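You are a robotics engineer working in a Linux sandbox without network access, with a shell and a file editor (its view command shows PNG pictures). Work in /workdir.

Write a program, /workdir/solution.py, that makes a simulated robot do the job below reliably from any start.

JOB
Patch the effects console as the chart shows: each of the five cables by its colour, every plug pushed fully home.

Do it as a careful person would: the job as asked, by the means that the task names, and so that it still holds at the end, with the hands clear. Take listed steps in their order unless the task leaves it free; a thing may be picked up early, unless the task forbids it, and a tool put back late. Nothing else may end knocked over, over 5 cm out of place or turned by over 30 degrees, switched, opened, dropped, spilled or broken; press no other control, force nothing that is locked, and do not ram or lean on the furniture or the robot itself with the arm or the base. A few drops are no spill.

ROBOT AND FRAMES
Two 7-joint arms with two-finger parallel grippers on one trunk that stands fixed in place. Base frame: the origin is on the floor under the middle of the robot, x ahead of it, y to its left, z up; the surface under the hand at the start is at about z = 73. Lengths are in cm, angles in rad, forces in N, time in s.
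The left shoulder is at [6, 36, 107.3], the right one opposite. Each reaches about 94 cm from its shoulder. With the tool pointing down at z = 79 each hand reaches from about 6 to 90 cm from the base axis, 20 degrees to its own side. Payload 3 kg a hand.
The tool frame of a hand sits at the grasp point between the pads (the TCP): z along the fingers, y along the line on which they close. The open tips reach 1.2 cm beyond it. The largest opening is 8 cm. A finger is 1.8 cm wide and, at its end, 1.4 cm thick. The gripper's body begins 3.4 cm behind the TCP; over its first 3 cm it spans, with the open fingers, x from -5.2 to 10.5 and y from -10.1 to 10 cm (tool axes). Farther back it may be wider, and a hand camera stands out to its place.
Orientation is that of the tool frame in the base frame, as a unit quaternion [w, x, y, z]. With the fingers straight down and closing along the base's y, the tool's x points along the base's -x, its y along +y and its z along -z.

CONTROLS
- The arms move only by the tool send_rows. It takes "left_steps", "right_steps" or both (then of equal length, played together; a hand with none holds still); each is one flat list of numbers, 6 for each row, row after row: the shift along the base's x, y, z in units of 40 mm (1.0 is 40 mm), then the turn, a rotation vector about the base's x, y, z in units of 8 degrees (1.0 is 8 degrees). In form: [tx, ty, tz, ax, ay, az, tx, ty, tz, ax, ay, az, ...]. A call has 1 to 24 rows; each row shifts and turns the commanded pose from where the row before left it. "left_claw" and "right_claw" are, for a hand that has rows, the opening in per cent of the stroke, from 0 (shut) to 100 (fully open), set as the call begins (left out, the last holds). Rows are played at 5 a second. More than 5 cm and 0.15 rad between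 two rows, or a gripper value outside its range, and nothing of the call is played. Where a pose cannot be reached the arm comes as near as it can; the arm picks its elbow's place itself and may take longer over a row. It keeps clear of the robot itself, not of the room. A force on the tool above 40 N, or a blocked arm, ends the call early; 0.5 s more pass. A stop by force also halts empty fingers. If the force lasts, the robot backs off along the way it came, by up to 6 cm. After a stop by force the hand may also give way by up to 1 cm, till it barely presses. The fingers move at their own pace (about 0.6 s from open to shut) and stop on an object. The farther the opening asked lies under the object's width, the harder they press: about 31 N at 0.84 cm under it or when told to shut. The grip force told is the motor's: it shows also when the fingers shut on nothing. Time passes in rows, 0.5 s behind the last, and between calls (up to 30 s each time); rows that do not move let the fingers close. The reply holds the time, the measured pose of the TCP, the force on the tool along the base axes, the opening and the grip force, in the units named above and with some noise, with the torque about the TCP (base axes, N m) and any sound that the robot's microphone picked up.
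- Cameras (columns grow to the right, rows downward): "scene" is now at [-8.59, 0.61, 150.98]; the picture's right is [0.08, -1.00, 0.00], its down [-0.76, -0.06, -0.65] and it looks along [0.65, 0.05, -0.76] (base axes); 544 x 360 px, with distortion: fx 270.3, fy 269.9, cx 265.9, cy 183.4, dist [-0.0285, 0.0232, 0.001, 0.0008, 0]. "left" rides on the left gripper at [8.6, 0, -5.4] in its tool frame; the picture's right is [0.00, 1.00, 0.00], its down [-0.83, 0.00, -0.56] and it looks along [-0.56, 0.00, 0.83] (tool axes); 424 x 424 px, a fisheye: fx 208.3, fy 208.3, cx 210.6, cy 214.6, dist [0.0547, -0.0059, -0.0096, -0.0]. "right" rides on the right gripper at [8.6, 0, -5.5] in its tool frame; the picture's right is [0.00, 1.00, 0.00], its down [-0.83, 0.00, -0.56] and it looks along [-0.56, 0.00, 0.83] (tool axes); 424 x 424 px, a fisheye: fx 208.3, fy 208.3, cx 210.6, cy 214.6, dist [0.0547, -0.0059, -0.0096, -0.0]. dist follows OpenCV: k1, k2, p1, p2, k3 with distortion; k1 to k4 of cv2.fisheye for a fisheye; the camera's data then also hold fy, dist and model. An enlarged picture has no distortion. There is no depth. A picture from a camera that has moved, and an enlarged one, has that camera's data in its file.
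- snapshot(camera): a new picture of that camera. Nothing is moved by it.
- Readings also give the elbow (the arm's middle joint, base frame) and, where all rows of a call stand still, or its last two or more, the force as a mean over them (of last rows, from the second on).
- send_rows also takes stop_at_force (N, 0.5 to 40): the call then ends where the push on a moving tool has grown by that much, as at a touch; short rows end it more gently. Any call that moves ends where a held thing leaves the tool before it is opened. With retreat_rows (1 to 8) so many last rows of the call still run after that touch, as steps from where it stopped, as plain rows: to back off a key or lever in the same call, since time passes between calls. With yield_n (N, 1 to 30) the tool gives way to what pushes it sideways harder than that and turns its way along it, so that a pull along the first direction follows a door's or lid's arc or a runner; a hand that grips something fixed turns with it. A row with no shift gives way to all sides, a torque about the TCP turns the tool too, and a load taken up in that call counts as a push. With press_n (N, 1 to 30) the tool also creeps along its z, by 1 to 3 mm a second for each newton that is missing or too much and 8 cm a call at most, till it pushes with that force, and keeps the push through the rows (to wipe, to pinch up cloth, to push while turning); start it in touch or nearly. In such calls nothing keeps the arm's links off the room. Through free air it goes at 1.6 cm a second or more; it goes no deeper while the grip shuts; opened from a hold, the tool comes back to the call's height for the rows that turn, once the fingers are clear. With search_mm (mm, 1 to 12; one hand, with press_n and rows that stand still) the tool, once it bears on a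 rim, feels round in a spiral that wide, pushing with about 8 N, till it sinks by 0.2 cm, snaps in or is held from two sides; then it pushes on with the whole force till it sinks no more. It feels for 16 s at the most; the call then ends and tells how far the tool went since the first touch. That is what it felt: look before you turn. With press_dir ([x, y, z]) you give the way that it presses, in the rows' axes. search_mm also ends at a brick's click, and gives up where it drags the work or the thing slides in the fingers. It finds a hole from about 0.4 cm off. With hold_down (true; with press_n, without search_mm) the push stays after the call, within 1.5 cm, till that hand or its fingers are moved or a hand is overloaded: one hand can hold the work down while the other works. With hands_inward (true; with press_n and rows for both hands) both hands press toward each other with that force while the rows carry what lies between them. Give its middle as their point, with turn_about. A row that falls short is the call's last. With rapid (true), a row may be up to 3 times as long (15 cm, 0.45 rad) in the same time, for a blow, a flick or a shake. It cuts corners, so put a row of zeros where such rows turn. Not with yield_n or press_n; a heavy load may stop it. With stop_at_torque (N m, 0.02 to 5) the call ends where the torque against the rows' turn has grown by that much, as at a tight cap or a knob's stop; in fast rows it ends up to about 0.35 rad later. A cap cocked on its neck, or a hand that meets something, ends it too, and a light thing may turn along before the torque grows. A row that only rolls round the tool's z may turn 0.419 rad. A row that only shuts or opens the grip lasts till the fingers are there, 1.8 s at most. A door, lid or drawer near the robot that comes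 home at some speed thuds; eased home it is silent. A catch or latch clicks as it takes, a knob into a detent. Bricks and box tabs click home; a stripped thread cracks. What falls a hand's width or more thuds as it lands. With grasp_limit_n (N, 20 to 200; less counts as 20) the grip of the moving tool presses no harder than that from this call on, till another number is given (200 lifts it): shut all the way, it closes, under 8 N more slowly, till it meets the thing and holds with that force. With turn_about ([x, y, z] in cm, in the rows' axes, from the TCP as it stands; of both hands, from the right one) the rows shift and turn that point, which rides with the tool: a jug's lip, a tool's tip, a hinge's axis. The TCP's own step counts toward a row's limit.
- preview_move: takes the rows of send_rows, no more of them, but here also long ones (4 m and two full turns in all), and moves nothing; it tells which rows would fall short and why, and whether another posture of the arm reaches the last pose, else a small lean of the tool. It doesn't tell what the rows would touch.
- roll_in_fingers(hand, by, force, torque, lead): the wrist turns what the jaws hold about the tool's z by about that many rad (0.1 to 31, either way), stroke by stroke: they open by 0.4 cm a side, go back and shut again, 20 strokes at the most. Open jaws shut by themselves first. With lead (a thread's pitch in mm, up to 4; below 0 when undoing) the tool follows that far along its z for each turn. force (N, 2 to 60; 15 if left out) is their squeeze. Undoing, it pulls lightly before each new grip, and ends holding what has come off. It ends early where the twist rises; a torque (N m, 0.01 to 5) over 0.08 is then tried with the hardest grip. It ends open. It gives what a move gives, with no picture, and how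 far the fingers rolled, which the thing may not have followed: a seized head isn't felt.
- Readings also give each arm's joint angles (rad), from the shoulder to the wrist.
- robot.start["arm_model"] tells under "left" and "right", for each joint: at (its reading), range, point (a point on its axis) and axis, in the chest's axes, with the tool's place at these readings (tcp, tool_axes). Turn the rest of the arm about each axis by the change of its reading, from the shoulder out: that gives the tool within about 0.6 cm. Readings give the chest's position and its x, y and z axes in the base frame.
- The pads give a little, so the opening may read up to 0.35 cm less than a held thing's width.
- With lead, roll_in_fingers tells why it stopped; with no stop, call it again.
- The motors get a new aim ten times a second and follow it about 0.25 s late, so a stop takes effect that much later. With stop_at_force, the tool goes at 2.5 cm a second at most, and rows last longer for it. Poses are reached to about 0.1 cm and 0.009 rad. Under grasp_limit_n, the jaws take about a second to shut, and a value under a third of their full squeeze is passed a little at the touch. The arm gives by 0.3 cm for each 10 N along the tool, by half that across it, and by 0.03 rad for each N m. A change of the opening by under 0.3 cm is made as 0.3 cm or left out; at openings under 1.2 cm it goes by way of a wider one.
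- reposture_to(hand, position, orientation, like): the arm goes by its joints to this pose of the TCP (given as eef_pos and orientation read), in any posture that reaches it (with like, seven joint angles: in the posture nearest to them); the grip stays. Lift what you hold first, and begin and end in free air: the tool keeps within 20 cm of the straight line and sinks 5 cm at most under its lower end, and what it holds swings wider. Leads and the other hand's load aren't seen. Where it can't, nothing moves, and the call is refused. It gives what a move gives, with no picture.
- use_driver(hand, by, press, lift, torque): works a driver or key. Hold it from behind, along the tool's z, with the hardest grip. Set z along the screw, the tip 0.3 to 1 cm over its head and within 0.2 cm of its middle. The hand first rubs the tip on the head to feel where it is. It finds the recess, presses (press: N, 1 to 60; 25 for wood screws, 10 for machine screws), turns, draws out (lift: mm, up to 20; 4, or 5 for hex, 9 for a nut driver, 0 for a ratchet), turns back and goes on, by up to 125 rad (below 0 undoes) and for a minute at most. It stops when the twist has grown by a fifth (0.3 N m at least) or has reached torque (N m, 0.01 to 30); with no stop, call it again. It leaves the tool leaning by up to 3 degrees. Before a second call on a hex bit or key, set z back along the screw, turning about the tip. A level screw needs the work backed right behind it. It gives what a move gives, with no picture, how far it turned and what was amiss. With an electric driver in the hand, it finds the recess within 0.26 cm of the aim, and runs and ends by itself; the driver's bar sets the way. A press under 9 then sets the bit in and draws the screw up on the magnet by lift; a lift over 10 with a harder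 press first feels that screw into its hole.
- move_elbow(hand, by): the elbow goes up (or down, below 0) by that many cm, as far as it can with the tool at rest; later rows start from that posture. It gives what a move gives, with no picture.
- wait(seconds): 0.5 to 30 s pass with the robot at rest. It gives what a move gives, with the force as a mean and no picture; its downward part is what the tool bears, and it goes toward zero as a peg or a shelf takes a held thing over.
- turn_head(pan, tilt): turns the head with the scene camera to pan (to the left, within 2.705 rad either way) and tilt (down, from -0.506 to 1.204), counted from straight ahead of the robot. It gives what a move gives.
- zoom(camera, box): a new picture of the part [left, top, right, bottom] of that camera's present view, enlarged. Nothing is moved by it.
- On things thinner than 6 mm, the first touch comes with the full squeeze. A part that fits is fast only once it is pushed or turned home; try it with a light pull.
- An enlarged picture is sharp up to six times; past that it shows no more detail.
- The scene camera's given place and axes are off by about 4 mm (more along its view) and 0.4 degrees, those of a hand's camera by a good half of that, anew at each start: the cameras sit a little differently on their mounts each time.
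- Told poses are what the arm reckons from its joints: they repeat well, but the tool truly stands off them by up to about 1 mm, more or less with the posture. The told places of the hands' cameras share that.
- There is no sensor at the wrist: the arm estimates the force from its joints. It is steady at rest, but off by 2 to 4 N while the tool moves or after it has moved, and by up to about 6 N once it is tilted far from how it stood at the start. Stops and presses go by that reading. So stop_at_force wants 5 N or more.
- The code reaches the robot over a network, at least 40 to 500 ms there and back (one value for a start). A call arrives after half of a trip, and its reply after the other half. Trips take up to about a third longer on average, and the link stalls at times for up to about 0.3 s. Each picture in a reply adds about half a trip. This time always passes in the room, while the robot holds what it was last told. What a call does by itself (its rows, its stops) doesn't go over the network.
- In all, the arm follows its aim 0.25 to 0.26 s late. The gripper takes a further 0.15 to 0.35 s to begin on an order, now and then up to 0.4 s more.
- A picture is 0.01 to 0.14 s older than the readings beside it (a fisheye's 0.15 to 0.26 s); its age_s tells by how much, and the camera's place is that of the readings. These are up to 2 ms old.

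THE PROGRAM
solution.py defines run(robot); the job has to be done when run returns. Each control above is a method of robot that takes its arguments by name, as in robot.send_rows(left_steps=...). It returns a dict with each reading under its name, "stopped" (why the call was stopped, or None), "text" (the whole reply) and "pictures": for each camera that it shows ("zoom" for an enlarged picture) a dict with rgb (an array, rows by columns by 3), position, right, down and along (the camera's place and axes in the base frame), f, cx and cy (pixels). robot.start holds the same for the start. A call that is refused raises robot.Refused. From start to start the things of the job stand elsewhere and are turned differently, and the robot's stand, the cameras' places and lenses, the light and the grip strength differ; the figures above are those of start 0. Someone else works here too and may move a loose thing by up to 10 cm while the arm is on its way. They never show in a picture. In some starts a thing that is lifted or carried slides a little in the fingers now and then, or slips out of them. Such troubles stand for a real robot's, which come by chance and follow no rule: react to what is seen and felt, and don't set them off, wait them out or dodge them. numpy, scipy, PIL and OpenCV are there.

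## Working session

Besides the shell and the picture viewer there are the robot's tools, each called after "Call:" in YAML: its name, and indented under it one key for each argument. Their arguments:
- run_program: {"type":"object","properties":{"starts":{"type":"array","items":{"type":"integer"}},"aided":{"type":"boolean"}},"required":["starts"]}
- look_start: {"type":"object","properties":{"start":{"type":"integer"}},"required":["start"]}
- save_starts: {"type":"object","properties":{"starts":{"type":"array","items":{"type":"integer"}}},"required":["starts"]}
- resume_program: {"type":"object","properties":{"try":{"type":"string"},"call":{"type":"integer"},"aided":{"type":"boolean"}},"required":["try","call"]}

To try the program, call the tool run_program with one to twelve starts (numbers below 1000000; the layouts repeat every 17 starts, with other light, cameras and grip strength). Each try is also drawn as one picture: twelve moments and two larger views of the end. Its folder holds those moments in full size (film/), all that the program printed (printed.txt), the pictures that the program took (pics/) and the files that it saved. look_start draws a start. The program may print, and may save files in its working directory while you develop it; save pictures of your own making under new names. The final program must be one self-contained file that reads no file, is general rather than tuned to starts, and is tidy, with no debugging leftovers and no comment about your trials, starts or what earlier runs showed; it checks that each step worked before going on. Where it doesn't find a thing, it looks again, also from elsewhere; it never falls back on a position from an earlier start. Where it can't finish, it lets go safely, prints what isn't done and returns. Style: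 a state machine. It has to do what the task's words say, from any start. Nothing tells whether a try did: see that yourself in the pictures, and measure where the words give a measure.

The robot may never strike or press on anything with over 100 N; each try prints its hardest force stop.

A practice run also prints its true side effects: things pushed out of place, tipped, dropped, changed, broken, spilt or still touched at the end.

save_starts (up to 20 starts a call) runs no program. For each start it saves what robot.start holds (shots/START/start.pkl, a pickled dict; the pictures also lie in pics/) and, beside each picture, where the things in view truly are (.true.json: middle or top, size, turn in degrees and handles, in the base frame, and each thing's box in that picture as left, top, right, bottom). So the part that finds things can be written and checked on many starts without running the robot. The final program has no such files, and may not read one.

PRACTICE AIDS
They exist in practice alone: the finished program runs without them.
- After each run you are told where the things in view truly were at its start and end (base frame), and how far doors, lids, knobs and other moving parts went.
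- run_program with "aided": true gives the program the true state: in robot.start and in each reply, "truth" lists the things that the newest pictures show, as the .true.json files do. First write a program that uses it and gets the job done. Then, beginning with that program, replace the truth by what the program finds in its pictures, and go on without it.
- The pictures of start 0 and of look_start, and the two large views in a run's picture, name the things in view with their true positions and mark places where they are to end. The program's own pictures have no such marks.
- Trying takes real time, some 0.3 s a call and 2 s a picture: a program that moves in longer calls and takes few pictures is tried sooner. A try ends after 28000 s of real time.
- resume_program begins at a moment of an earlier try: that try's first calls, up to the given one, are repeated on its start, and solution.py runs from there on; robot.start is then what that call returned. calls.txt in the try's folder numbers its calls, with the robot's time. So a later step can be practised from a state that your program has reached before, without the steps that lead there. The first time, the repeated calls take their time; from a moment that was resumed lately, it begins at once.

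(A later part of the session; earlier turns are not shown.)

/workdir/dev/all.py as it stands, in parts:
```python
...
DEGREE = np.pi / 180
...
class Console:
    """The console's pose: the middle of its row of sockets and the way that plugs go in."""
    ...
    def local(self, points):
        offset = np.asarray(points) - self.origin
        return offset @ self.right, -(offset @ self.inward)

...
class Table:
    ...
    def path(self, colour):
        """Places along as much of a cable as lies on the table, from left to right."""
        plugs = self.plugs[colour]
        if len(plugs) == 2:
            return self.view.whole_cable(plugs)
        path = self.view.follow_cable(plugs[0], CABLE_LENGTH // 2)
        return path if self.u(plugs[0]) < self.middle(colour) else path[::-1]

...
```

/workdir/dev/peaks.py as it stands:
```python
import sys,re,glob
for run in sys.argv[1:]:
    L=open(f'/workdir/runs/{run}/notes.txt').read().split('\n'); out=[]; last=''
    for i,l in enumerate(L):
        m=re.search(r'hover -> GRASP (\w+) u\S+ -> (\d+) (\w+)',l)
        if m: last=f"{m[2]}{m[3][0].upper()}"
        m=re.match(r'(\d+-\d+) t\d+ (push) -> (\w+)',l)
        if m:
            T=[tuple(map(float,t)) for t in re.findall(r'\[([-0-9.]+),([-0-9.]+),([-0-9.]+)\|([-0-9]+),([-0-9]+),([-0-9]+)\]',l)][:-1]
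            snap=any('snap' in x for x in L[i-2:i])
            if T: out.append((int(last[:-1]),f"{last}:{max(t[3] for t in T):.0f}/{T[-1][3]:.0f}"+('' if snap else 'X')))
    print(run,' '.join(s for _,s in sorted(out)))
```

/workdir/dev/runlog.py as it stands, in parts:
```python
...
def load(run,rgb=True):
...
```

Call:
run_program:
  starts: [3,8,10,14,2,16]
  aided: true

```text
start 3: the program ran to its end; ended at 1348 s after 706 calls; force stops 0; side effects: none; picture: runs/035_start3/film.png
truly, at the start (base frame, cm): red patch cable middle [55.9, -1.9, 73.5]; red patch plug middle [67.7, 3.3, 73.7], turned -79.0 degrees; red patch plug middle [68.4, -3.0, 73.7], turned -81.0 degrees; white patch cable middle [69.5, 22.7, 73.3]; white patch plug middle [81.9, 25.4, 73.7], turned -91.0 degrees; white patch plug middle [81.8, 19.4, 73.7], turned -91.0 degrees; green patch cable middle [54.9, -22.0, 73.3]; green patch plug middle [67.6, -21.0, 73.7], turned -99.0 degrees; green patch plug middle [66.7, -27.0, 73.7], turned -99.0 degrees; purple patch cable middle [56.1, -9.4, 73.5]; purple patch plug middle [68.3, -6.5, 73.7], turned -92.0 degrees; purple patch plug middle [68.6, -13.0, 73.7], turned -93.0 degrees; orange patch cable middle [50.3, -34.3, 73.3]; orange patch plug middle [63.1, -34.9, 73.7], turned -107.0 degrees; orange patch plug middle [61.3, -40.7, 73.7], turned -107.0 degrees
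truly, at the end (base frame, cm): red patch cable middle [63.1, 2.4, 75.4]; red patch plug middle [75.4, 7.9, 77.0], turned -92.0 degrees; red patch plug middle [74.9, -4.1, 77.0], turned -93.0 degrees; white patch cable middle [62.8, -1.8, 75.6]; white patch plug middle [75.2, 3.9, 77.0], turned -92.0 degrees; white patch plug middle [74.7, -8.1, 77.0], turned -93.0 degrees; green patch cable middle [62.1, -17.5, 75.5]; green patch plug middle [74.6, -12.1, 77.0], turned -92.0 degrees; green patch plug middle [73.9, -24.1, 77.0], turned -93.0 degrees; purple patch cable middle [62.0, -21.5, 75.3]; purple patch plug middle [74.3, -16.1, 77.0], turned -92.0 degrees; purple patch plug middle [73.8, -28.0, 77.0], turned -93.0 degrees; orange patch cable middle [61.8, -25.5, 75.6]; orange patch plug middle [74.2, -20.1, 77.0], turned -92.0 degrees; orange patch plug middle [73.7, -32.1, 77.0], turned -93.0 degrees
All five cables are patched.
picks 19 mishaps 0 failures 0 snapped 10 t 1347.7

start 8: the program ran to its end; ended at 1343 s after 687 calls; force stops 0; side effects: none; picture: runs/035_start8/film.png
truly, at the start (base frame, cm): red patch cable middle [45.8, 10.1, 73.3]; red patch plug middle [57.3, 15.4, 73.7], turned -79.0 degrees; red patch plug middle [58.5, 9.5, 73.7], turned -79.0 degrees; white patch cable middle [54.7, 35.9, 73.3]; white patch plug middle [67.1, 33.1, 73.7], turned -116.0 degrees; white patch plug middle [64.5, 27.7, 73.7], turned -116.0 degrees; green patch cable middle [51.5, -15.6, 73.3]; green patch plug middle [62.2, -8.8, 73.7], turned -71.0 degrees; green patch plug middle [64.2, -14.5, 73.7], turned -71.0 degrees; purple patch cable middle [55.9, -3.4, 73.3]; purple patch plug middle [66.9, 3.0, 73.7],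 turned -73.0 degrees; purple patch plug middle [68.6, -2.7, 73.7], turned -73.0 degrees; orange patch cable middle [56.1, -34.4, 73.3]; orange patch plug middle [65.4, -25.8, 73.7], turned -61.0 degrees; orange patch plug middle [68.4, -31.0, 73.7], turned -61.0 degrees; effects console middle [80.3, 1.7, 76.7], turned -90.0 degrees
truly, at the end (base frame, cm): red patch cable middle [61.8, 17.9, 75.4]; red patch plug middle [73.9, 23.8, 77.0], turned -90.0 degrees; red patch plug middle [73.9, 11.8, 77.0], turned -91.0 degrees; white patch cable middle [61.7, 13.9, 75.7]; white patch plug middle [74.0, 19.8, 77.0], turned -90.0 degrees; white patch plug middle [73.8, 7.8, 77.0], turned -91.0 degrees; green patch cable middle [61.7, -2.1, 75.5]; green patch plug middle [73.8, 3.8, 77.0], turned -90.0 degrees; green patch plug middle [73.7, -8.2, 77.0], turned -91.0 degrees; purple patch cable middle [61.6, -6.1, 75.3]; purple patch plug middle [73.7, -0.2, 77.0], turned -90.0 degrees; purple patch plug middle [73.6, -12.2, 77.0], turned -91.0 degrees; orange patch cable middle [61.5, -10.1, 75.7]; orange patch plug middle [73.8, -4.2, 77.0], turned -90.0 degrees; orange patch plug middle [73.6, -16.2, 77.0], turned -91.0 degrees
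All five cables are patched.
picks 16 mishaps 0 failures 0 snapped 10 t 1341.8

start 10: the program ran to its end; ended at 1349 s after 693 calls; force stops 1, the hardest at 40 N; side effects: none; picture: runs/035_start10/film.png
truly, at the start (base frame, cm): red patch cable middle [52.5, 14.7, 73.3]; red patch plug middle [64.4, 19.3, 73.7], turned -82.0 degrees; red patch plug middle [65.2, 13.3, 73.7], turned -82.0 degrees; white patch cable middle [48.4, 36.1, 73.3]; white patch plug middle [60.6, 32.5, 73.7], turned -120.0 degrees; white patch plug middle [57.6, 27.3, 73.7], turned -120.0 degrees; green patch cable middle [52.7, -9.3, 73.3]; green patch plug middle [64.9, -5.7, 73.7], turned -87.0 degrees; green patch plug middle [65.2, -11.7, 73.7], turned -87.0 degrees; purple patch cable middle [47.6, 0.1, 73.3]; purple patch plug middle [58.0, 7.5, 73.7], turned -68.0 degrees; purple patch plug middle [60.2, 1.9, 73.7], turned -68.0 degrees; orange patch cable middle [55.7, -22.0, 73.3]; orange patch plug middle [68.4, -22.9, 73.7], turned -108.0 degrees; orange patch plug middle [66.6, -28.6, 73.7], turned -107.0 degrees; effects console middle [77.6, 7.5, 76.7], turned -88.0 degrees
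truly, at the end (base frame, cm): red patch cable middle [58.3, 22.8, 75.4]; red patch plug middle [70.1, 29.2, 77.0], turned -88.0 degrees; red patch plug middle [70.6, 17.3, 77.0], turned -88.0 degrees; white patch cable middle [58.4, 18.7, 75.6]; white patch plug middle [70.2, 25.2, 77.0], turned -87.0 degrees; white patch plug middle [70.9, 13.3, 77.0], turned -88.0 degrees; green patch cable middle [59.1, 2.9, 75.5]; green patch plug middle [71.0, 9.2, 77.0], turned -88.0 degrees; green patch plug middle [71.4, -2.7, 77.0], turned -88.0 degrees; purple patch cable middle [59.3, -1.2, 75.3]; purple patch plug middle [71.2, 5.2, 77.0], turned -87.0 degrees; purple patch plug middle [71.6, -6.7, 77.0], turned -88.0 degrees; orange patch cable middle [59.5, -5.2, 75.6]; orange patch plug middle [71.3, 1.2, 77.0], turned -87.0 degrees; orange patch plug middle [71.8, -10.7, 77.0], turned -88.0 degrees
All five cables are patched.
picks 16 mishaps 0 failures 0 snapped 10 t 1347.5

start 14: the program ran to its end; ended at 1436 s after 767 calls; force stops 0; side effects: none; picture: runs/035_start14/film.png
truly, at the start (base frame, cm): red patch cable middle [52.6, 7.2, 73.5]; red patch plug middle [64.0, 13.0, 73.7], turned -77.0 degrees; red patch plug middle [65.3, 7.1, 73.7], turned -76.0 degrees; white patch cable middle [51.9, 27.3, 73.3]; white patch plug middle [64.5, 26.0, 73.7], turned -110.0 degrees; white patch plug middle [62.5, 20.4, 73.7], turned -109.0 degrees; green patch cable middle [44.7, -12.6, 73.4]; green patch plug middle [56.9, -8.0, 73.7], turned -83.0 degrees; green patch plug middle [57.0, -14.4, 73.7], turned -81.0 degrees; purple patch cable middle [49.2, -0.6, 73.4]; purple patch plug middle [61.3, 2.1, 73.7], turned -93.0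 degrees; purple patch plug middle [61.9, -4.0, 73.7], turned -92.0 degrees; orange patch cable middle [49.5, -21.5, 73.6]; orange patch plug middle [61.8, -24.6, 73.7], turned -118.0 degrees; orange patch plug middle [59.0, -30.0, 73.7], turned -118.0 degrees; effects console middle [78.8, -1.9, 76.7], turned -86.0 degrees
truly, at the end (base frame, cm): red patch cable middle [59.1, 12.8, 75.4]; red patch plug middle [70.8, 19.6, 77.0], turned -86.0 degrees; red patch plug middle [71.6, 7.7, 77.0], turned -86.0 degrees; white patch cable middle [59.3, 8.9, 75.7]; white patch plug middle [71.1, 15.6, 77.0], turned -86.0 degrees; white patch plug middle [71.8, 3.7, 77.0], turned -86.0 degrees; green patch cable middle [60.4, -7.1, 75.6]; green patch plug middle [72.1, -0.3, 77.0], turned -86.0 degrees; green patch plug middle [73.0, -12.3, 77.0], turned -86.0 degrees; purple patch cable middle [60.7, -11.1, 75.4]; purple patch plug middle [72.3, -4.3, 77.0], turned -86.0 degrees; purple patch plug middle [73.3, -16.3, 77.0], turned -86.0 degrees; orange patch cable middle [61.0, -15.1, 75.7]; orange patch plug middle [72.7, -8.3, 77.0], turned -86.0 degrees; orange patch plug middle [73.5, -20.3, 77.0], turned -86.0 degrees
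All five cables are patched.
picks 21 mishaps 0 failures 0 snapped 10 t 1435.0

start 2: the program ran to its end; ended at 1394 s after 724 calls; force stops 1, the hardest at 40 N; side effects: none; picture: runs/035_start2/film.png
truly, at the start (base frame, cm): red patch cable middle [44.3, 3.1, 73.3]; red patch plug middle [56.1, 7.7, 73.7], turned -83.0 degrees; red patch plug middle [56.9, 1.7, 73.7], turned -83.0 degrees; white patch cable middle [47.2, 15.1, 73.3]; white patch plug middle [59.3, 19.3, 73.7], turned -85.0 degrees; white patch plug middle [59.8, 13.3, 73.7], turned -84.0 degrees; green patch cable middle [45.7, -27.4, 73.3]; green patch plug middle [57.9, -23.6, 73.7], turned -86.0 degrees; green patch plug middle [58.3, -29.5, 73.7], turned -86.0 degrees; purple patch cable middle [45.0, -12.3, 73.3]; purple patch plug middle [57.2, -8.7, 73.7], turned -87.0 degrees; purple patch plug middle [57.5, -14.7, 73.7], turned -87.0 degrees; orange patch cable middle [45.2, -42.6, 73.3]; orange patch plug middle [56.8, -37.3, 73.7], turned -79.0 degrees; orange patch plug middle [57.9, -43.2, 73.7], turned -79.0 degrees; effects console middle [71.3, -11.3, 76.7], turned -89.0 degrees
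truly, at the end (base frame, cm): red patch cable middle [52.3, 4.4, 75.4]; red patch plug middle [64.3, 10.5, 77.0], turned -89.0 degrees; red patch plug middle [64.6, -1.4, 77.0], turned -89.0 degrees; white patch cable middle [52.3, 0.2, 75.6]; white patch plug middle [64.3, 6.5, 77.0], turned -89.0 degrees; white patch plug middle [64.6, -5.4, 77.0], turned -89.0 degrees; green patch cable middle [52.7, -15.7, 75.7]; green patch plug middle [64.7, -9.4, 77.0], turned -89.0 degrees; green patch plug middle [65.0, -21.4, 77.0], turned -89.0 degrees; purple patch cable middle [52.8, -19.7, 75.4]; purple patch plug middle [64.8, -13.5, 77.0], turned -89.0 degrees; purple patch plug middle [65.0, -25.4, 77.0], turned -89.0 degrees; orange patch cable middle [52.8, -23.7, 75.8]; orange patch plug middle [64.8, -17.4, 77.0], turned -89.0 degrees; orange patch plug middle [65.1, -29.4, 77.0], turned -89.0 degrees
All five cables are patched.
picks 17 mishaps 0 failures 1 snapped 10 t 1392.9

start 16: the program ran to its end; ended at 1402 s after 761 calls; force stops 0; side effects: none; picture: runs/035_start16/film.png
truly, at the start (base frame, cm): red patch cable middle [44.8, 8.2, 73.3]; red patch plug middle [57.5, 9.6, 73.7], turned -98.0 degrees; red patch plug middle [56.7, 3.7, 73.7], turned -97.0 degrees; white patch cable middle [57.7, 23.2, 73.3]; white patch plug middle [69.0, 29.2, 73.7], turned -76.0 degrees; white patch plug middle [70.5, 23.4, 73.7], turned -76.0 degrees; green patch cable middle [42.5, -22.2, 73.3]; green patch plug middle [53.5, -15.7, 73.7], turned -73.0 degrees; green patch plug middle [55.2, -21.5, 73.7], turned -73.0 degrees; purple patch cable middle [45.4, -1.4, 73.3]; purple patch plug middle [58.1, -2.0, 73.7], turned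 -106.0 degrees; purple patch plug middle [56.4, -7.8, 73.7], turned -106.0 degrees; orange patch cable middle [45.3, -34.4, 73.3]; orange patch plug middle [57.9, -32.3, 73.7], turned -94.0 degrees; orange patch plug middle [57.5, -38.2, 73.7], turned -94.0 degrees; effects console middle [70.6, -6.7, 76.7], turned -88.0 degrees
truly, at the end (base frame, cm): red patch cable middle [51.3, 8.6, 75.5]; red patch plug middle [63.1, 15.0, 77.0], turned -88.0 degrees; red patch plug middle [63.6, 3.0, 77.0], turned -88.0 degrees; white patch cable middle [51.4, 4.5, 75.7]; white patch plug middle [63.3, 11.0, 77.0], turned -88.0 degrees; white patch plug middle [63.8, -1.0, 77.0], turned -88.0 degrees; green patch cable middle [52.1, -11.3, 75.6]; green patch plug middle [64.0, -5.0, 77.0], turned -88.0 degrees; green patch plug middle [64.4, -16.9, 77.0], turned -88.0 degrees; purple patch cable middle [52.3, -15.4, 75.3]; purple patch plug middle [64.2, -9.0, 77.0], turned -88.0 degrees; purple patch plug middle [64.6, -20.9, 77.0], turned -88.0 degrees; orange patch cable middle [52.4, -19.4, 75.6]; orange patch plug middle [64.3, -13.0, 77.0], turned -88.0 degrees; orange patch plug middle [64.8, -24.9, 77.0], turned -88.0 degrees
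GRASP: stopped in row 4 (right hand): the held thing left the tool; the commanded pose is now the measured one
All five cables are patched.
picks 17 mishaps 1 failures 1 snapped 10 t 1401.4
```

```bash
cd /workdir; ls runs | grep 035; cat dev/pack.py; python dev/peaks.py $(cd runs; ls -d 035_*); for r in runs/035_*; do echo $r $(grep -cE "get_behind ->" $r/notes.txt) behind, $(grep -cE "back_off ->" $r/notes.txt) backoff, $(grep -cE "unhook ->" $r/notes.txt) unhook, $(grep -cE "level ->" $r/notes.txt) level, $(grep -cE "search ->" $r/notes.txt) search; done
```

```text
035_start10
035_start14
035_start16
035_start2
035_start3
035_start8
"""pack.py RUN...: keeps a run's log with its pictures (as JPEG) in dev/data."""
import sys,pickle,cv2; sys.path.insert(0,'/workdir/dev')
import runlog
for run in sys.argv[1:]:
    run=run.split('/')[-1]; L=runlog.load(run)
    for e in L:
        if 'file' in e: e['jpg']=cv2.imencode('.jpg',e['pic'].pop('rgb')[...,::-1],[cv2.IMWRITE_JPEG_QUALITY,97,cv2.IMWRITE_JPEG_SAMPLING_FACTOR,cv2.IMWRITE_JPEG_SAMPLING_FACTOR_444])[1].tobytes()
    pickle.dump(L,open(f'/workdir/dev/data/{run}.pkl','wb'))
035_start10 0L:19/10 1L:19/2 3L:20/13 4L:16/4 5R:17/0 6R:16/11 7R:16/4 8R:18/15 9R:18/15 10R:18/5
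035_start14 0L:11/11 1L:15/12 3L:12/11 4L:17/3 5R:16/4 6R:17/3 7R:20/-0 8R:14/13 9R:21/4 10R:17/2
035_start16 0L:13/12 1L:16/15 3L:18/13 4L:17/3 5R:20/15 6R:17/4 7R:18/10 8R:17/13 9R:21/14 10R:19/4
035_start2 0L:17/3 1L:19/4 3L:22/4 4L:13/3 5R:17/15 6R:18/2 7R:19/10 8R:20/16 9R:16/14 10R:13/2
035_start3 0L:17/12 1L:15/12 3L:20/2 4R:16/14 5R:10/10 6R:19/15 7R:15/13 8R:18/12 9R:15/11 10R:17/12
035_start8 0L:19/3 1L:20/13 3L:21/4 4L:18/0 5R:17/4 6R:11/8 7R:17/-0 8R:16/11 9R:10/10 10R:15/4
runs/035_start10 0 behind, 0 backoff, 0 unhook, 0 level, 0 search
runs/035_start14 0 behind, 0 backoff, 0 unhook, 0 level, 0 search
runs/035_start16 0 behind, 0 backoff, 0 unhook, 4 level, 0 search
runs/035_start2 0 behind, 0 backoff, 0 unhook, 3 level, 0 search
runs/035_start3 0 behind, 0 backoff, 0 unhook, 0 level, 0 search
runs/035_start8 0 behind, 0 backoff, 0 unhook, 0 level, 0 search
```

View /workdir/runs/035_start3/film.png

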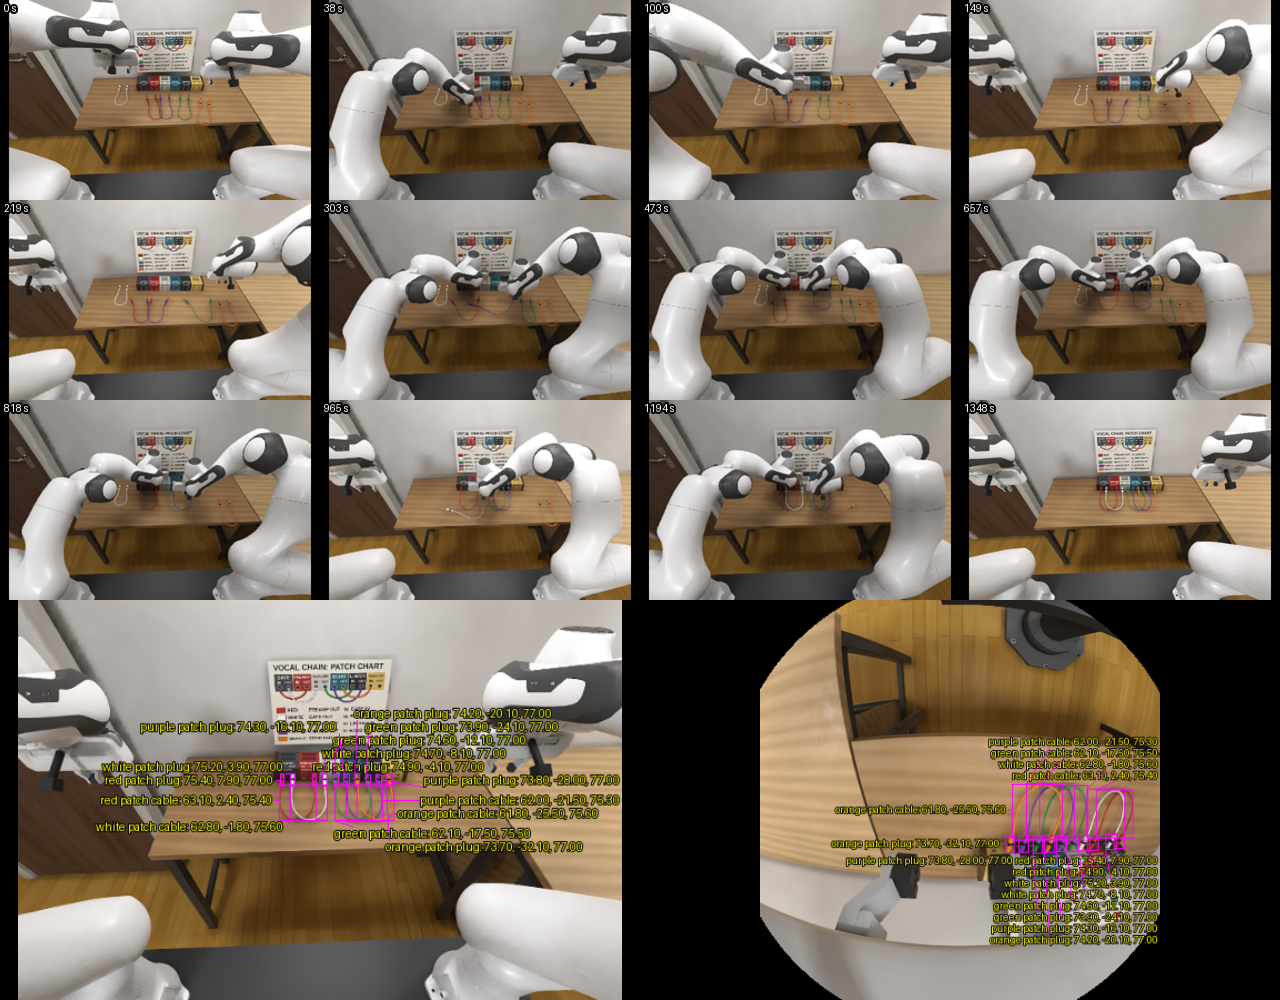

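```bash
cd /workdir; python dev/pack.py runs/035_*; cat > dev/depth.py <<'EOF'
"""depth.py RUN...: true socket and gap of every plug at the last survey"""
import sys,pickle; sys.path.insert(0,'/workdir/dev')
from all import *
for run in sys.argv[1:]:
    run=run.rstrip('/').split('/')[-1]; L=pickle.load(open(f'/workdir/runs/{run}/log.pkl','rb'))
    T=[e for e in L if e['state']=='table'][-1]; con=Console(*T['console'])
    tr=[e['truth'] for e in L if e.get('truth')][-3]
    if run==sys.argv[1].split('/')[-1] and '-v' in sys.argv[0]: print(tr)
    C=[t for e in L[-6:] for t in (e.get('truth') or []) if 'console' in t['name']]
    if C:
        h=(C[-1]['turn']+90)*DEGREE if 'turn' in C[-1] else con.heading
    out=[]
    for t in tr:
        if 'plug' in t['name']:
            u,d=con.local(np.array(t['middle'])); out.append((round(float(u+22)/4),t['name'][0],float(d)-1.55))
    print(run,' '.join(f"{c}{k}:{g:.2f}" for k,c,g in sorted(out)))
EOF
python dev/depth.py runs/035_*
```

```text
Traceback (most recent call last):
  File "/workdir/dev/depth.py", line 15, in <module>
    u,d=con.local(np.array(t['middle'])); out.append((round(float(u+22)/4),t['name'][0],float(d)-1.55))
                           ~^^^^^^^^^^
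KeyError: 'middle'
```

Call:
run_program:
  starts: [102,103,106,107,108,109,111,113,114,115,117]
  aided: true

```text
start 102: the program ran to its end; ended at 1718 s after 798 calls; force stops 0; side effects: none; picture: runs/036_start102/film.png
truly, at the start (base frame, cm): red patch cable middle [42.0, 11.3, 73.3]; red patch plug middle [51.1, 20.2, 73.7], turned -59.0 degrees; red patch plug middle [54.2, 15.0, 73.7], turned -59.0 degrees; white patch cable middle [39.7, 29.8, 73.3]; white patch plug middle [51.9, 33.4, 73.7], turned -87.0 degrees; white patch plug middle [52.2, 27.4, 73.7], turned -87.0 degrees; green patch cable middle [43.2, -15.1, 73.5]; green patch plug middle [51.1, -6.0, 73.7], turned -56.0 degrees; green patch plug middle [55.7, -10.3, 73.7], turned -59.0 degrees; purple patch cable middle [47.3, 0.8, 73.3]; purple patch plug middle [57.4, 8.5, 73.7], turned -66.0 degrees; purple patch plug middle [59.8, 3.0, 73.7], turned -66.0 degrees; orange patch cable middle [43.8, -18.0, 73.5]; orange patch plug middle [56.7, -19.8, 73.7], turned -113.0 degrees; orange patch plug middle [53.9, -25.3, 73.7], turned -109.0 degrees; effects console middle [74.1, 3.0, 76.7], turned -88.0 degrees
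truly, at the end (base frame, cm): red patch cable middle [54.9, 18.3, 75.4]; red patch plug middle [66.9, 24.7, 77.0], turned -88.0 degrees; red patch plug middle [67.2, 12.7, 77.0], turned -88.0 degrees; white patch cable middle [55.1, 14.2, 75.7]; white patch plug middle [66.9, 20.7, 77.0], turned -88.0 degrees; white patch plug middle [67.4, 8.7, 77.0], turned -88.0 degrees; green patch cable middle [55.7, -1.6, 75.5]; green patch plug middle [67.6, 4.7, 77.0], turned -88.0 degrees; green patch plug middle [67.9, -7.3, 77.0], turned -88.0 degrees; purple patch cable middle [55.9, -5.8, 75.3]; purple patch plug middle [67.8, 0.7, 77.0], turned -88.0 degrees; purple patch plug middle [68.1, -11.3, 77.0], turned -88.0 degrees; orange patch cable middle [55.9, -9.7, 75.6]; orange patch plug middle [67.9, -3.3, 77.0], turned -88.0 degrees; orange patch plug middle [68.3, -15.3, 77.0], turned -88.0 degrees
GRASP: stopped in row 5 (right hand): the held thing left the tool; the commanded pose is now the measured one
GRASP: stopped in row 5 (right hand): the held thing left the tool; the commanded pose is now the measured one
All five cables are patched.
picks 20 mishaps 2 failures 2 snapped 10 t 1715.9

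start 103: the program ran to its end; ended at 1160 s after 631 calls; force stops 1, the hardest at 40 N; side effects: none; picture: runs/036_start103/film.png
truly, at the start (base frame, cm): red patch cable middle [44.8, 27.4, 73.3]; red patch plug middle [57.5, 28.0, 73.7], turned -101.0 degrees; red patch plug middle [56.3, 22.1, 73.7], turned -101.0 degrees; white patch cable middle [46.8, 40.6, 73.3]; white patch plug middle [59.5, 41.7, 73.7], turned -98.0 degrees; white patch plug middle [58.6, 35.8, 73.7], turned -98.0 degrees; green patch cable middle [46.2, -1.9, 73.6]; green patch plug middle [58.4, 1.4, 73.7], turned -89.0 degrees; green patch plug middle [58.7, -4.5, 73.7], turned -87.0 degrees; purple patch cable middle [46.7, 5.5, 73.3]; purple patch plug middle [55.6, 14.6, 73.7], turned -58.0 degrees; purple patch plug middle [58.7, 9.6, 73.7], turned -58.0 degrees; orange patch cable middle [59.4, -26.6, 73.3]; orange patch plug middle [71.1, -21.5, 73.7], turned -80.0 degrees; orange patch plug middle [72.1, -27.5, 73.7], turned -80.0 degrees; effects console middle [71.3, 8.3, 76.7], turned -88.0 degrees
truly, at the end (base frame, cm): red patch cable middle [52.1, 23.6, 75.3]; red patch plug middle [63.9, 30.1, 77.0], turned -88.0 degrees; red patch plug middle [64.4, 18.1, 77.0], turned -88.0 degrees; white patch cable middle [52.2, 19.7, 75.6]; white patch plug middle [64.1, 26.1, 77.0], turned -88.0 degrees; white patch plug middle [64.5, 14.1, 77.0], turned -88.0 degrees; green patch cable middle [52.8, 3.7, 75.5]; green patch plug middle [64.6, 10.1, 77.0], turned -88.0 degrees; green patch plug middle [65.1, -1.9, 77.0], turned -88.0 degrees; purple patch cable middle [53.0, -0.3, 75.3]; purple patch plug middle [64.8, 6.1, 77.0],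 turned -88.0 degrees; purple patch plug middle [65.3, -5.9, 77.0], turned -88.0 degrees; orange patch cable middle [53.0, -4.3, 75.7]; orange patch plug middle [65.0, 2.1, 77.0], turned -88.0 degrees; orange patch plug middle [65.3, -9.9, 77.0], turned -88.0 degrees
All five cables are patched.
picks 13 mishaps 0 failures 0 snapped 10 t 1158.5

start 106: the program ran to its end; ended at 1328 s after 727 calls; force stops 1, the hardest at 40 N; side effects: none; picture: runs/036_start106/film.png
truly, at the start (base frame, cm): red patch cable middle [47.9, 18.3, 73.3]; red patch plug middle [60.3, 21.3, 73.7], turned -90.0 degrees; red patch plug middle [60.3, 15.3, 73.7], turned -90.0 degrees; white patch cable middle [47.5, 28.4, 73.3]; white patch plug middle [58.1, 35.3, 73.7], turned -71.0 degrees; white patch plug middle [60.1, 29.7, 73.7], turned -71.0 degrees; green patch cable middle [48.3, -4.2, 73.5]; green patch plug middle [61.0, -3.8, 73.7], turned -100.0 degrees; green patch plug middle [59.8, -9.5, 73.7], turned -101.0 degrees; purple patch cable middle [51.8, 2.7, 73.3]; purple patch plug middle [63.6, 7.6, 73.7], turned -81.0 degrees; purple patch plug middle [64.4, 1.7, 73.7], turned -79.0 degrees; orange patch cable middle [53.3, -21.6, 73.3]; orange patch plug middle [65.8, -24.1, 73.7], turned -115.0 degrees; orange patch plug middle [63.2, -29.6, 73.7], turned -115.0 degrees
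truly, at the end (base frame, cm): red patch cable middle [58.9, 18.3, 75.4]; red patch plug middle [70.9, 24.5, 77.0], turned -89.0 degrees; red patch plug middle [71.0, 12.5, 77.0], turned -89.0 degrees; white patch cable middle [58.9, 14.2, 75.7]; white patch plug middle [70.9, 20.5, 77.0], turned -89.0 degrees; white patch plug middle [71.2, 8.5, 77.0], turned -89.0 degrees; green patch cable middle [59.3, -1.7, 75.5]; green patch plug middle [71.3, 4.5, 77.0], turned -89.0 degrees; green patch plug middle [71.5, -7.5, 77.0], turned -89.0 degrees; purple patch cable middle [59.4, -5.8, 75.3]; purple patch plug middle [71.4, 0.5, 77.0], turned -88.0 degrees; purple patch plug middle [71.5, -11.5, 77.0], turned -89.0 degrees; orange patch cable middle [59.3, -9.7, 75.6]; orange patch plug middle [71.3, -3.5, 77.0], turned -89.0 degrees; orange patch plug middle [71.6, -15.5, 77.0], turned -89.0 degrees
GRASP: stopped in row 3 (right hand): the held thing left the tool; the commanded pose is now the measured one
GRASP: stopped in row 4 (left hand): the held thing left the tool; the commanded pose is now the measured one
GRASP: stopped in row 3 (right hand): the held thing left the tool; the commanded pose is now the measured one
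All five cables are patched.
picks 19 mishaps 3 failures 3 snapped 10 t 1327.3

start 107: the program ran to its end; ended at 2331 s after 1103 calls; force stops 0; side effects: none; picture: runs/036_start107/film.png
truly, at the start (base frame, cm): red patch cable middle [56.2, 21.1, 73.3]; red patch plug middle [68.9, 20.1, 73.7], turned -108.0 degrees; red patch plug middle [67.1, 14.4, 73.7], turned -108.0 degrees; white patch cable middle [67.9, 38.5, 73.3]; white patch plug middle [80.6, 39.3, 73.7], turned -100.0 degrees; white patch plug middle [79.5, 33.4, 73.7], turned -100.0 degrees; green patch cable middle [55.8, -12.6, 73.3]; green patch plug middle [66.7, -6.0, 73.7], turned -73.0 degrees; green patch plug middle [68.5, -11.8, 73.7], turned -73.0 degrees; purple patch cable middle [54.7, 5.5, 73.3]; purple patch plug middle [67.0, 8.9, 73.7], turned -88.0 degrees; purple patch plug middle [67.1, 2.9, 73.7], turned -88.0 degrees; orange patch cable middle [63.3, -25.8, 73.3]; orange patch plug middle [76.0, -24.6, 73.7], turned -99.0 degrees; orange patch plug middle [75.1, -30.6, 73.7], turned -99.0 degrees; effects console middle [80.8, 4.1, 76.7], turned -92.0 degrees
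truly, at the end (base frame, cm): red patch cable middle [62.8, 20.9, 75.5]; red patch plug middle [75.1, 26.3, 77.0], turned -92.0 degrees; red patch plug middle [74.7, 14.4, 77.0], turned -92.0 degrees; white patch cable middle [62.6, 16.8, 75.7]; white patch plug middle [75.1, 22.3, 77.0], turned -92.0 degrees; white patch plug middle [74.5, 10.4, 77.0], turned -92.0 degrees; green patch cable middle [62.0, 1.0, 75.5]; green patch plug middle [74.4, 6.4, 77.0], turned -92.0 degrees; green patch plug middle [73.8, -5.6, 77.0], turned -92.0 degrees; purple patch cable middle [61.9, -3.1, 75.3]; purple patch plug middle [74.3, 2.3, 77.0], turned -92.0 degrees; purple patch plug middle [73.7, -9.6, 77.0], turned -92.0 degrees; orange patch cable middle [61.7, -7.1, 75.7]; orange patch plug middle [74.1, -1.6, 77.0], turned -92.0 degrees; orange patch plug middle [73.5, -13.6, 77.0], turned -93.0 degrees
All five cables are patched.
picks 43 mishaps 0 failures 0 snapped 10 t 2329.6

start 108: the program ran to its end; ended at 1165 s after 662 calls; force stops 0; side effects: none; picture: runs/036_start108/film.png
truly, at the start (base frame, cm): red patch cable middle [49.8, -1.7, 73.3]; red patch plug middle [60.8, 4.7, 73.7], turned -74.0 degrees; red patch plug middle [62.5, -1.1, 73.7], turned -74.0 degrees; white patch cable middle [46.7, 14.1, 73.3]; white patch plug middle [58.6, 18.6, 73.7], turned -83.0 degrees; white patch plug middle [59.3, 12.6, 73.7], turned -83.0 degrees; green patch cable middle [47.5, -29.7, 73.3]; green patch plug middle [57.3, -21.5, 73.7], turned -64.0 degrees; green patch plug middle [59.9, -26.9, 73.7], turned -64.0 degrees; purple patch cable middle [47.4, -13.2, 73.3]; purple patch plug middle [59.9, -10.6, 73.7], turned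 -92.0 degrees; purple patch plug middle [59.7, -16.6, 73.7], turned -92.0 degrees; orange patch cable middle [62.2, -34.4, 73.3]; orange patch plug middle [73.7, -39.9, 73.7], turned -129.0 degrees; orange patch plug middle [69.9, -44.6, 73.7], turned -129.0 degrees; effects console middle [78.4, -5.8, 76.7], turned -96.0 degrees
truly, at the end (base frame, cm): red patch cable middle [61.4, 12.0, 75.5]; red patch plug middle [74.0, 16.8, 77.0], turned -96.0 degrees; red patch plug middle [72.9, 4.9, 77.0], turned -96.0 degrees; white patch cable middle [60.9, 8.0, 75.8]; white patch plug middle [73.6, 12.8, 77.0], turned -96.0 degrees; white patch plug middle [72.5, 0.9, 77.0], turned -96.0 degrees; green patch cable middle [59.3, -7.8, 75.6]; green patch plug middle [72.0, -3.1, 77.0], turned -96.0 degrees; green patch plug middle [70.8, -15.0, 77.0], turned -96.0 degrees; purple patch cable middle [59.0, -11.8, 75.4]; purple patch plug middle [71.7, -7.1, 77.0], turned -96.0 degrees; purple patch plug middle [70.4, -19.0, 77.0], turned -96.0 degrees; orange patch cable middle [43.1, -39.7, 73.3]; orange patch plug middle [53.9, -36.0, 73.7], turned -87.0 degrees; orange patch plug middle [56.4, -38.8, 73.7], turned -76.0 degrees
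GRASP: stopped in row 5 (right hand): the held thing left the tool; the commanded pose is now the measured one
SURVEY: the right hand does not reach [ 42. -46. 108.]
SURVEY: the right hand does not reach [ 42. -46. 108.]
SURVEY: the right hand does not reach [ 42. -46. 108.]
SURVEY: the right hand does not reach [ 42. -46. 108.]
SURVEY: the right hand does not reach [ 42. -46. 108.]
SURVEY: the right hand does not reach [ 42. -46. 108.]
SURVEY: the right hand does not reach [ 42. -46. 108.]
SURVEY: the right hand does not reach [ 42. -46. 108.]
SURVEY: the right hand does not reach [ 42. -46. 108.]
SURVEY: the right hand does not reach [ 42. -46. 108.]
SURVEY: the right hand does not reach [ 42. -46. 108.]
SURVEY: the right hand does not reach [ 42. -46. 108.]
SURVEY: the right hand does not reach [ 42. -46. 108.]
SURVEY: the right hand does not reach [ 42. -46. 108.]
SURVEY: the right hand does not reach [ 42. -46. 108.]
SURVEY: the right hand does not reach [ 42. -46. 108.]
SURVEY: the right hand does not reach [ 42. -46. 108.]
SURVEY: the right hand does not reach [ 42. -46. 108.]
SURVEY: the right hand does not reach [ 42. -46. 108.]
SURVEY: the right hand does not reach [ 42. -46. 108.]
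SURVEY: the right hand does not reach [ 42. -46. 108.]
SURVEY: the right hand does not reach [ 42. -46. 108.]
SURVEY: the right hand does not reach [ 42. -46. 108.]
SURVEY: the right hand does not reach [ 42. -46. 108.]
Not done: the orange plug is not home in socket 8.
Not done: the orange plug is not home in socket 11.
picks 15 mishaps 25 failures 24 snapped 8 t 1164.5

start 109: the program ran to its end; ended at 1220 s after 674 calls; force stops 0; side effects: none; picture: runs/036_start109/film.png
truly, at the start (base frame, cm): red patch cable middle [47.0, 12.8, 73.3]; red patch plug middle [59.5, 14.7, 73.7], turned -95.0 degrees; red patch plug middle [59.0, 8.7, 73.7], turned -95.0 degrees; white patch cable middle [54.9, 20.4, 73.3]; white patch plug middle [64.9, 27.3, 73.7], turned -61.0 degrees; white patch plug middle [67.7, 22.1, 73.7], turned -61.0 degrees; green patch cable middle [54.3, -15.6, 73.3]; green patch plug middle [65.8, -10.1, 73.7], turned -78.0 degrees; green patch plug middle [67.0, -16.0, 73.7], turned -78.0 degrees; purple patch cable middle [52.7, -4.0, 73.3]; purple patch plug middle [63.0, 3.5, 73.7], turned -67.0 degrees; purple patch plug middle [65.3, -2.0, 73.7], turned -67.0 degrees; orange patch cable middle [47.8, -31.3, 73.3]; orange patch plug middle [57.6, -23.1, 73.7], turned -64.0 degrees; orange patch plug middle [60.3, -28.5, 73.7], turned -64.0 degrees
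truly, at the end (base frame, cm): red patch cable middle [61.3, 13.5, 75.4]; red patch plug middle [73.6, 19.1, 77.0], turned -92.0 degrees; red patch plug middle [73.2, 7.2, 77.0], turned -92.0 degrees; white patch cable middle [61.3, 10.7, 75.6]; white patch plug middle [73.5, 15.1, 77.0], turned -91.0 degrees; white patch plug middle [73.2, 3.2, 77.0], turned -92.0 degrees; green patch cable middle [60.7, -6.5, 75.6]; green patch plug middle [73.0, -0.9, 77.0], turned -92.0 degrees; green patch plug middle [72.7, -12.8, 77.0], turned -92.0 degrees; purple patch cable middle [60.7, -10.5, 75.4]; purple patch plug middle [73.0, -4.9, 77.0], turned -91.0 degrees; purple patch plug middle [72.6, -16.8, 77.0], turned -92.0 degrees; orange patch cable middle [60.5, -14.5, 75.7]; orange patch plug middle [72.8, -8.9, 77.0], turned -92.0 degrees; orange patch plug middle [72.5, -20.8, 77.0], turned -92.0 degrees
All five cables are patched.
picks 16 mishaps 0 failures 0 snapped 10 t 1219.2

start 111: the program ran to its end; ended at 1398 s after 677 calls; force stops 0; side effects: none; picture: runs/036_start111/film.png
truly, at the start (base frame, cm): red patch cable middle [43.7, 7.4, 73.3]; red patch plug middle [56.2, 9.8, 73.7], turned -93.0 degrees; red patch plug middle [55.9, 3.8, 73.7], turned -93.0 degrees; white patch cable middle [45.8, 18.8, 73.3]; white patch plug middle [58.4, 20.7, 73.7], turned -95.0 degrees; white patch plug middle [57.9, 14.8, 73.7], turned -95.0 degrees; green patch cable middle [40.9, -15.5, 73.3]; green patch plug middle [53.5, -13.4, 73.7], turned -94.0 degrees; green patch plug middle [53.0, -19.4, 73.7], turned -94.0 degrees; purple patch cable middle [47.5, -0.4, 73.3]; purple patch plug middle [60.4, -2.5, 73.7], turned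 -128.0 degrees; purple patch plug middle [56.7, -7.3, 73.7], turned -127.0 degrees; orange patch cable middle [41.9, -29.1, 73.3]; orange patch plug middle [54.6, -28.9, 73.7], turned -102.0 degrees; orange patch plug middle [53.3, -34.7, 73.7], turned -102.0 degrees; effects console middle [75.1, -2.6, 76.7], turned -85.0 degrees
truly, at the end (base frame, cm): red patch cable middle [55.2, 11.9, 75.4]; red patch plug middle [66.8, 18.8, 77.0], turned -85.0 degrees; red patch plug middle [67.8, 6.8, 77.0], turned -86.0 degrees; white patch cable middle [55.6, 7.8, 75.7]; white patch plug middle [67.2, 14.8, 77.0], turned -85.0 degrees; white patch plug middle [68.2, 2.8, 77.0], turned -86.0 degrees; green patch cable middle [56.8, -8.0, 75.6]; green patch plug middle [68.4, -1.2, 77.0], turned -85.0 degrees; green patch plug middle [69.3, -13.1, 77.0], turned -86.0 degrees; purple patch cable middle [57.7, -14.1, 75.4]; purple patch plug middle [68.7, -5.2, 77.0], turned -85.0 degrees; purple patch plug middle [69.8, -17.1, 77.0], turned -86.0 degrees; orange patch cable middle [57.4, -16.0, 75.7]; orange patch plug middle [69.1, -9.1, 77.0], turned -85.0 degrees; orange patch plug middle [69.9, -21.1, 77.0], turned -86.0 degrees
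All five cables are patched.
picks 16 mishaps 0 failures 0 snapped 10 t 1396.4

start 113: the program ran to its end; ended at 1566 s after 891 calls; force stops 1, the hardest at 40 N; side effects: none; picture: runs/036_start113/film.png
truly, at the start (base frame, cm): red patch cable middle [41.0, 12.9, 73.3]; red patch plug middle [53.7, 13.7, 73.7], turned -100.0 degrees; red patch plug middle [52.7, 7.8, 73.7], turned -100.0 degrees; white patch cable middle [54.6, 37.6, 73.3]; white patch plug middle [66.9, 34.4, 73.7], turned -118.0 degrees; white patch plug middle [64.1, 29.1, 73.7], turned -118.0 degrees; green patch cable middle [41.6, -15.1, 73.3]; green patch plug middle [54.0, -11.9, 73.7], turned -89.0 degrees; green patch plug middle [54.0, -17.9, 73.7], turned -89.0 degrees; purple patch cable middle [42.0, 0.2, 73.3]; purple patch plug middle [54.4, 3.1, 73.7], turned -90.0 degrees; purple patch plug middle [54.3, -2.9, 73.7], turned -90.0 degrees; orange patch cable middle [58.6, -38.2, 73.3]; orange patch plug middle [69.0, -30.8, 73.7], turned -68.0 degrees; orange patch plug middle [71.2, -36.4, 73.7], turned -68.0 degrees; effects console middle [76.4, 2.3, 76.7], turned -89.0 degrees
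truly, at the end (base frame, cm): red patch cable middle [57.3, 18.0, 75.5]; red patch plug middle [69.4, 24.2, 77.0], turned -88.0 degrees; red patch plug middle [69.5, 12.2, 77.0], turned -89.0 degrees; white patch cable middle [57.4, 13.9, 75.7]; white patch plug middle [69.4, 20.2, 77.0], turned -88.0 degrees; white patch plug middle [69.7, 8.2, 77.0], turned -89.0 degrees; green patch cable middle [57.8, -2.1, 75.6]; green patch plug middle [69.8, 4.2, 77.0], turned -88.0 degrees; green patch plug middle [70.1, -7.8, 77.0], turned -89.0 degrees; purple patch cable middle [57.9, -6.2, 75.3]; purple patch plug middle [69.9, 0.2, 77.0], turned -88.0 degrees; purple patch plug middle [70.1, -11.8, 77.0], turned -89.0 degrees; orange patch cable middle [58.0, -10.1, 75.7]; orange patch plug middle [70.0, -3.8, 77.0], turned -88.0 degrees; orange patch plug middle [70.4, -15.8, 77.0], turned -89.0 degrees
All five cables are patched.
picks 18 mishaps 0 failures 4 snapped 10 t 1565.4

start 114: the program ran to its end; ended at 1818 s after 912 calls; force stops 2, the hardest at 40 N; side effects: none; picture: runs/036_start114/film.png
truly, at the start (base frame, cm): red patch cable middle [40.7, 20.6, 73.3]; red patch plug middle [52.8, 24.6, 73.7], turned -85.0 degrees; red patch plug middle [53.3, 18.6, 73.7], turned -85.0 degrees; white patch cable middle [43.1, 39.1, 73.3]; white patch plug middle [55.8, 37.7, 73.7], turned -110.0 degrees; white patch plug middle [53.7, 32.1, 73.7], turned -110.0 degrees; green patch cable middle [43.6, -7.6, 73.3]; green patch plug middle [54.5, -1.0, 73.7], turned -72.0 degrees; green patch plug middle [56.3, -6.7, 73.7], turned -72.0 degrees; purple patch cable middle [46.0, 12.7, 73.3]; purple patch plug middle [58.9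, 11.4, 73.7], turned -120.0 degrees; purple patch plug middle [56.0, 6.2, 73.7], turned -119.0 degrees; orange patch cable middle [46.8, -22.5, 73.3]; orange patch plug middle [58.4, -17.1, 73.7], turned -79.0 degrees; orange patch plug middle [59.5, -23.0, 73.7], turned -79.0 degrees; effects console middle [72.1, 14.0, 76.7], turned -88.0 degrees
truly, at the end (base frame, cm): red patch cable middle [53.2, 29.4, 75.4]; red patch plug middle [65.1, 35.8, 77.0], turned -88.0 degrees; red patch plug middle [65.5, 23.8, 77.0], turned -89.0 degrees; white patch cable middle [53.3, 25.4, 75.6]; white patch plug middle [65.2, 31.8, 77.0], turned -88.0 degrees; white patch plug middle [65.6, 19.8, 77.0], turned -89.0 degrees; green patch cable middle [53.9, 9.0, 76.3]; green patch plug middle [65.6, 15.8, 77.0], turned -88.0 degrees; green patch plug middle [66.0, 3.8, 77.0], turned -88.0 degrees; purple patch cable middle [54.4, 7.2, 76.3]; purple patch plug middle [65.8, 11.8, 77.0], turned -89.0 degrees; purple patch plug middle [66.2, -0.2, 77.0], turned -89.0 degrees; orange patch cable middle [53.9, 1.7, 76.0]; orange patch plug middle [66.0, 7.8, 77.0], turned -88.0 degrees; orange patch plug middle [66.3, -4.2, 77.0], turned -89.0 degrees
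UNHOOK: stopped in row 2 (right hand): the force on the tool changed by as much as was asked; the commanded pose now lies on the row's line, as far along as the tool got
All five cables are patched.
picks 22 mishaps 1 failures 2 snapped 10 t 1817.1

start 115: the program ran to its end; ended at 1918 s after 920 calls; force stops 0; side effects: none; picture: runs/036_start115/film.png
truly, at the start (base frame, cm): red patch cable middle [50.3, 20.8, 73.6]; red patch plug middle [63.1, 18.9, 73.7], turned -113.0 degrees; red patch plug middle [60.5, 13.4, 73.7], turned -110.0 degrees; white patch cable middle [51.4, 25.4, 73.3]; white patch plug middle [62.5, 31.6, 73.7], turned -75.0 degrees; white patch plug middle [64.1, 25.8, 73.7], turned -75.0 degrees; green patch cable middle [50.4, -15.2, 73.3]; green patch plug middle [60.1, -7.1, 73.7], turned -65.0 degrees; green patch plug middle [62.9, -12.4, 73.7], turned -64.0 degrees; purple patch cable middle [51.2, -3.3, 73.3]; purple patch plug middle [59.4, 6.4, 73.7], turned -54.0 degrees; purple patch plug middle [63.0, 1.6, 73.7], turned -54.0 degrees; orange patch cable middle [51.8, -18.2, 73.7]; orange patch plug middle [65.4, -19.1, 73.7], turned -104.0 degrees; orange patch plug middle [61.7, -24.8, 73.7], turned -105.0 degrees; effects console middle [76.8, 3.9, 76.7], turned -92.0 degrees
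truly, at the end (base frame, cm): red patch cable middle [59.4, 18.9, 75.3]; red patch plug middle [70.4, 26.6, 77.0], turned -81.0 degrees; red patch plug middle [72.3, 14.8, 77.0], turned -82.0 degrees; white patch cable middle [60.0, 15.0, 75.1]; white patch plug middle [71.0, 22.7, 77.0], turned -81.0 degrees; white patch plug middle [72.8, 10.8, 77.0], turned -81.0 degrees; green patch cable middle [62.3, -0.9, 75.5]; green patch plug middle [73.4, 6.9, 77.0], turned -81.0 degrees; green patch plug middle [75.2, -5.0, 77.0], turned -82.0 degrees; purple patch cable middle [63.0, -4.8, 75.3]; purple patch plug middle [74.1, 2.9, 77.0], turned -81.0 degrees; purple patch plug middle [75.8, -8.9, 77.0], turned -81.0 degrees; orange patch cable middle [63.5, -8.7, 75.7]; orange patch plug middle [74.7, -1.0, 77.0], turned -81.0 degrees; orange patch plug middle [76.4, -12.9, 77.0], turned -81.0 degrees
GRASP: stopped in row 4 (left hand): the force on the tool changed by as much as was asked; the commanded pose now lies on the row's line, as far along as the tool got
LAY_DOWN: stopped in row 1 (left hand): the force on the tool changed by as much as was asked; the commanded pose now lies on the row's line, as far along as the tool got
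All five cables are patched.
picks 26 mishaps 2 failures 6 snapped 10 t 1916.2

start 117: the program ran to its end; ended at 1616 s after 754 calls; force stops 0; side effects: none; picture: runs/036_start117/film.png
truly, at the start (base frame, cm): red patch cable middle [55.2, 24.0, 73.3]; red patch plug middle [67.8, 22.7, 73.7], turned -109.0 degrees; red patch plug middle [65.9, 17.0, 73.7], turned -109.0 degrees; white patch cable middle [57.5, 39.7, 73.3]; white patch plug middle [70.2, 38.8, 73.7], turned -107.0 degrees; white patch plug middle [68.4, 33.1, 73.7], turned -107.0 degrees; green patch cable middle [55.6, 1.9, 73.3]; green patch plug middle [68.4, 2.3, 73.7], turned -101.0 degrees; green patch plug middle [67.1, -3.6, 73.7], turned -102.0 degrees; purple patch cable middle [56.7, 9.8, 73.5]; purple patch plug middle [68.8, 12.6, 73.7], turned -91.0 degrees; purple patch plug middle [69.2, 8.4, 73.7], turned -83.0 degrees; orange patch cable middle [63.8, -29.1, 73.3]; orange patch plug middle [73.9, -21.3, 73.7], turned -66.0 degrees; orange patch plug middle [76.3, -26.8, 73.7], turned -66.0 degrees; effects console middle [82.9, 11.9, 76.7], turned -88.0 degrees
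truly, at the end (base frame, cm): red patch cable middle [63.7, 27.2, 75.4]; red patch plug middle [75.5, 33.6, 77.0], turned -88.0 degrees; red patch plug middle [76.0, 21.6, 77.0], turned -88.0 degrees; white patch cable middle [63.7, 23.1, 75.6]; white patch plug middle [75.6, 29.6, 77.0], turned -87.0 degrees; white patch plug middle [76.1, 17.6, 77.0], turned -88.0 degrees; green patch cable middle [64.4, 7.2, 75.5]; green patch plug middle [76.2, 13.6, 77.0], turned -88.0 degrees; green patch plug middle [76.9, 1.7, 77.0], turned -88.0 degrees; purple patch cable middle [64.7, 3.2, 75.3]; purple patch plug middle [76.5, 9.6, 77.0], turned -87.0 degrees; purple patch plug middle [77.0, -2.3, 77.0], turned -88.0 degrees; orange patch cable middle [64.7, -0.9, 75.7]; orange patch plug middle [76.6, 5.6, 77.0], turned -87.0 degrees; orange patch plug middle [77.2, -6.3, 77.0], turned -88.0 degrees
GRASP: stopped in row 3 (left hand): the held thing left the tool; the commanded pose is now the measured one
GRASP: stopped in row 3 (left hand): the held thing left the tool; the commanded pose is now the measured one
GRASP: stopped in row 3 (left hand): the held thing left the tool; the commanded pose is now the measured one
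All five cables are patched.
picks 19 mishaps 3 failures 4 snapped 10 t 1614.0
```

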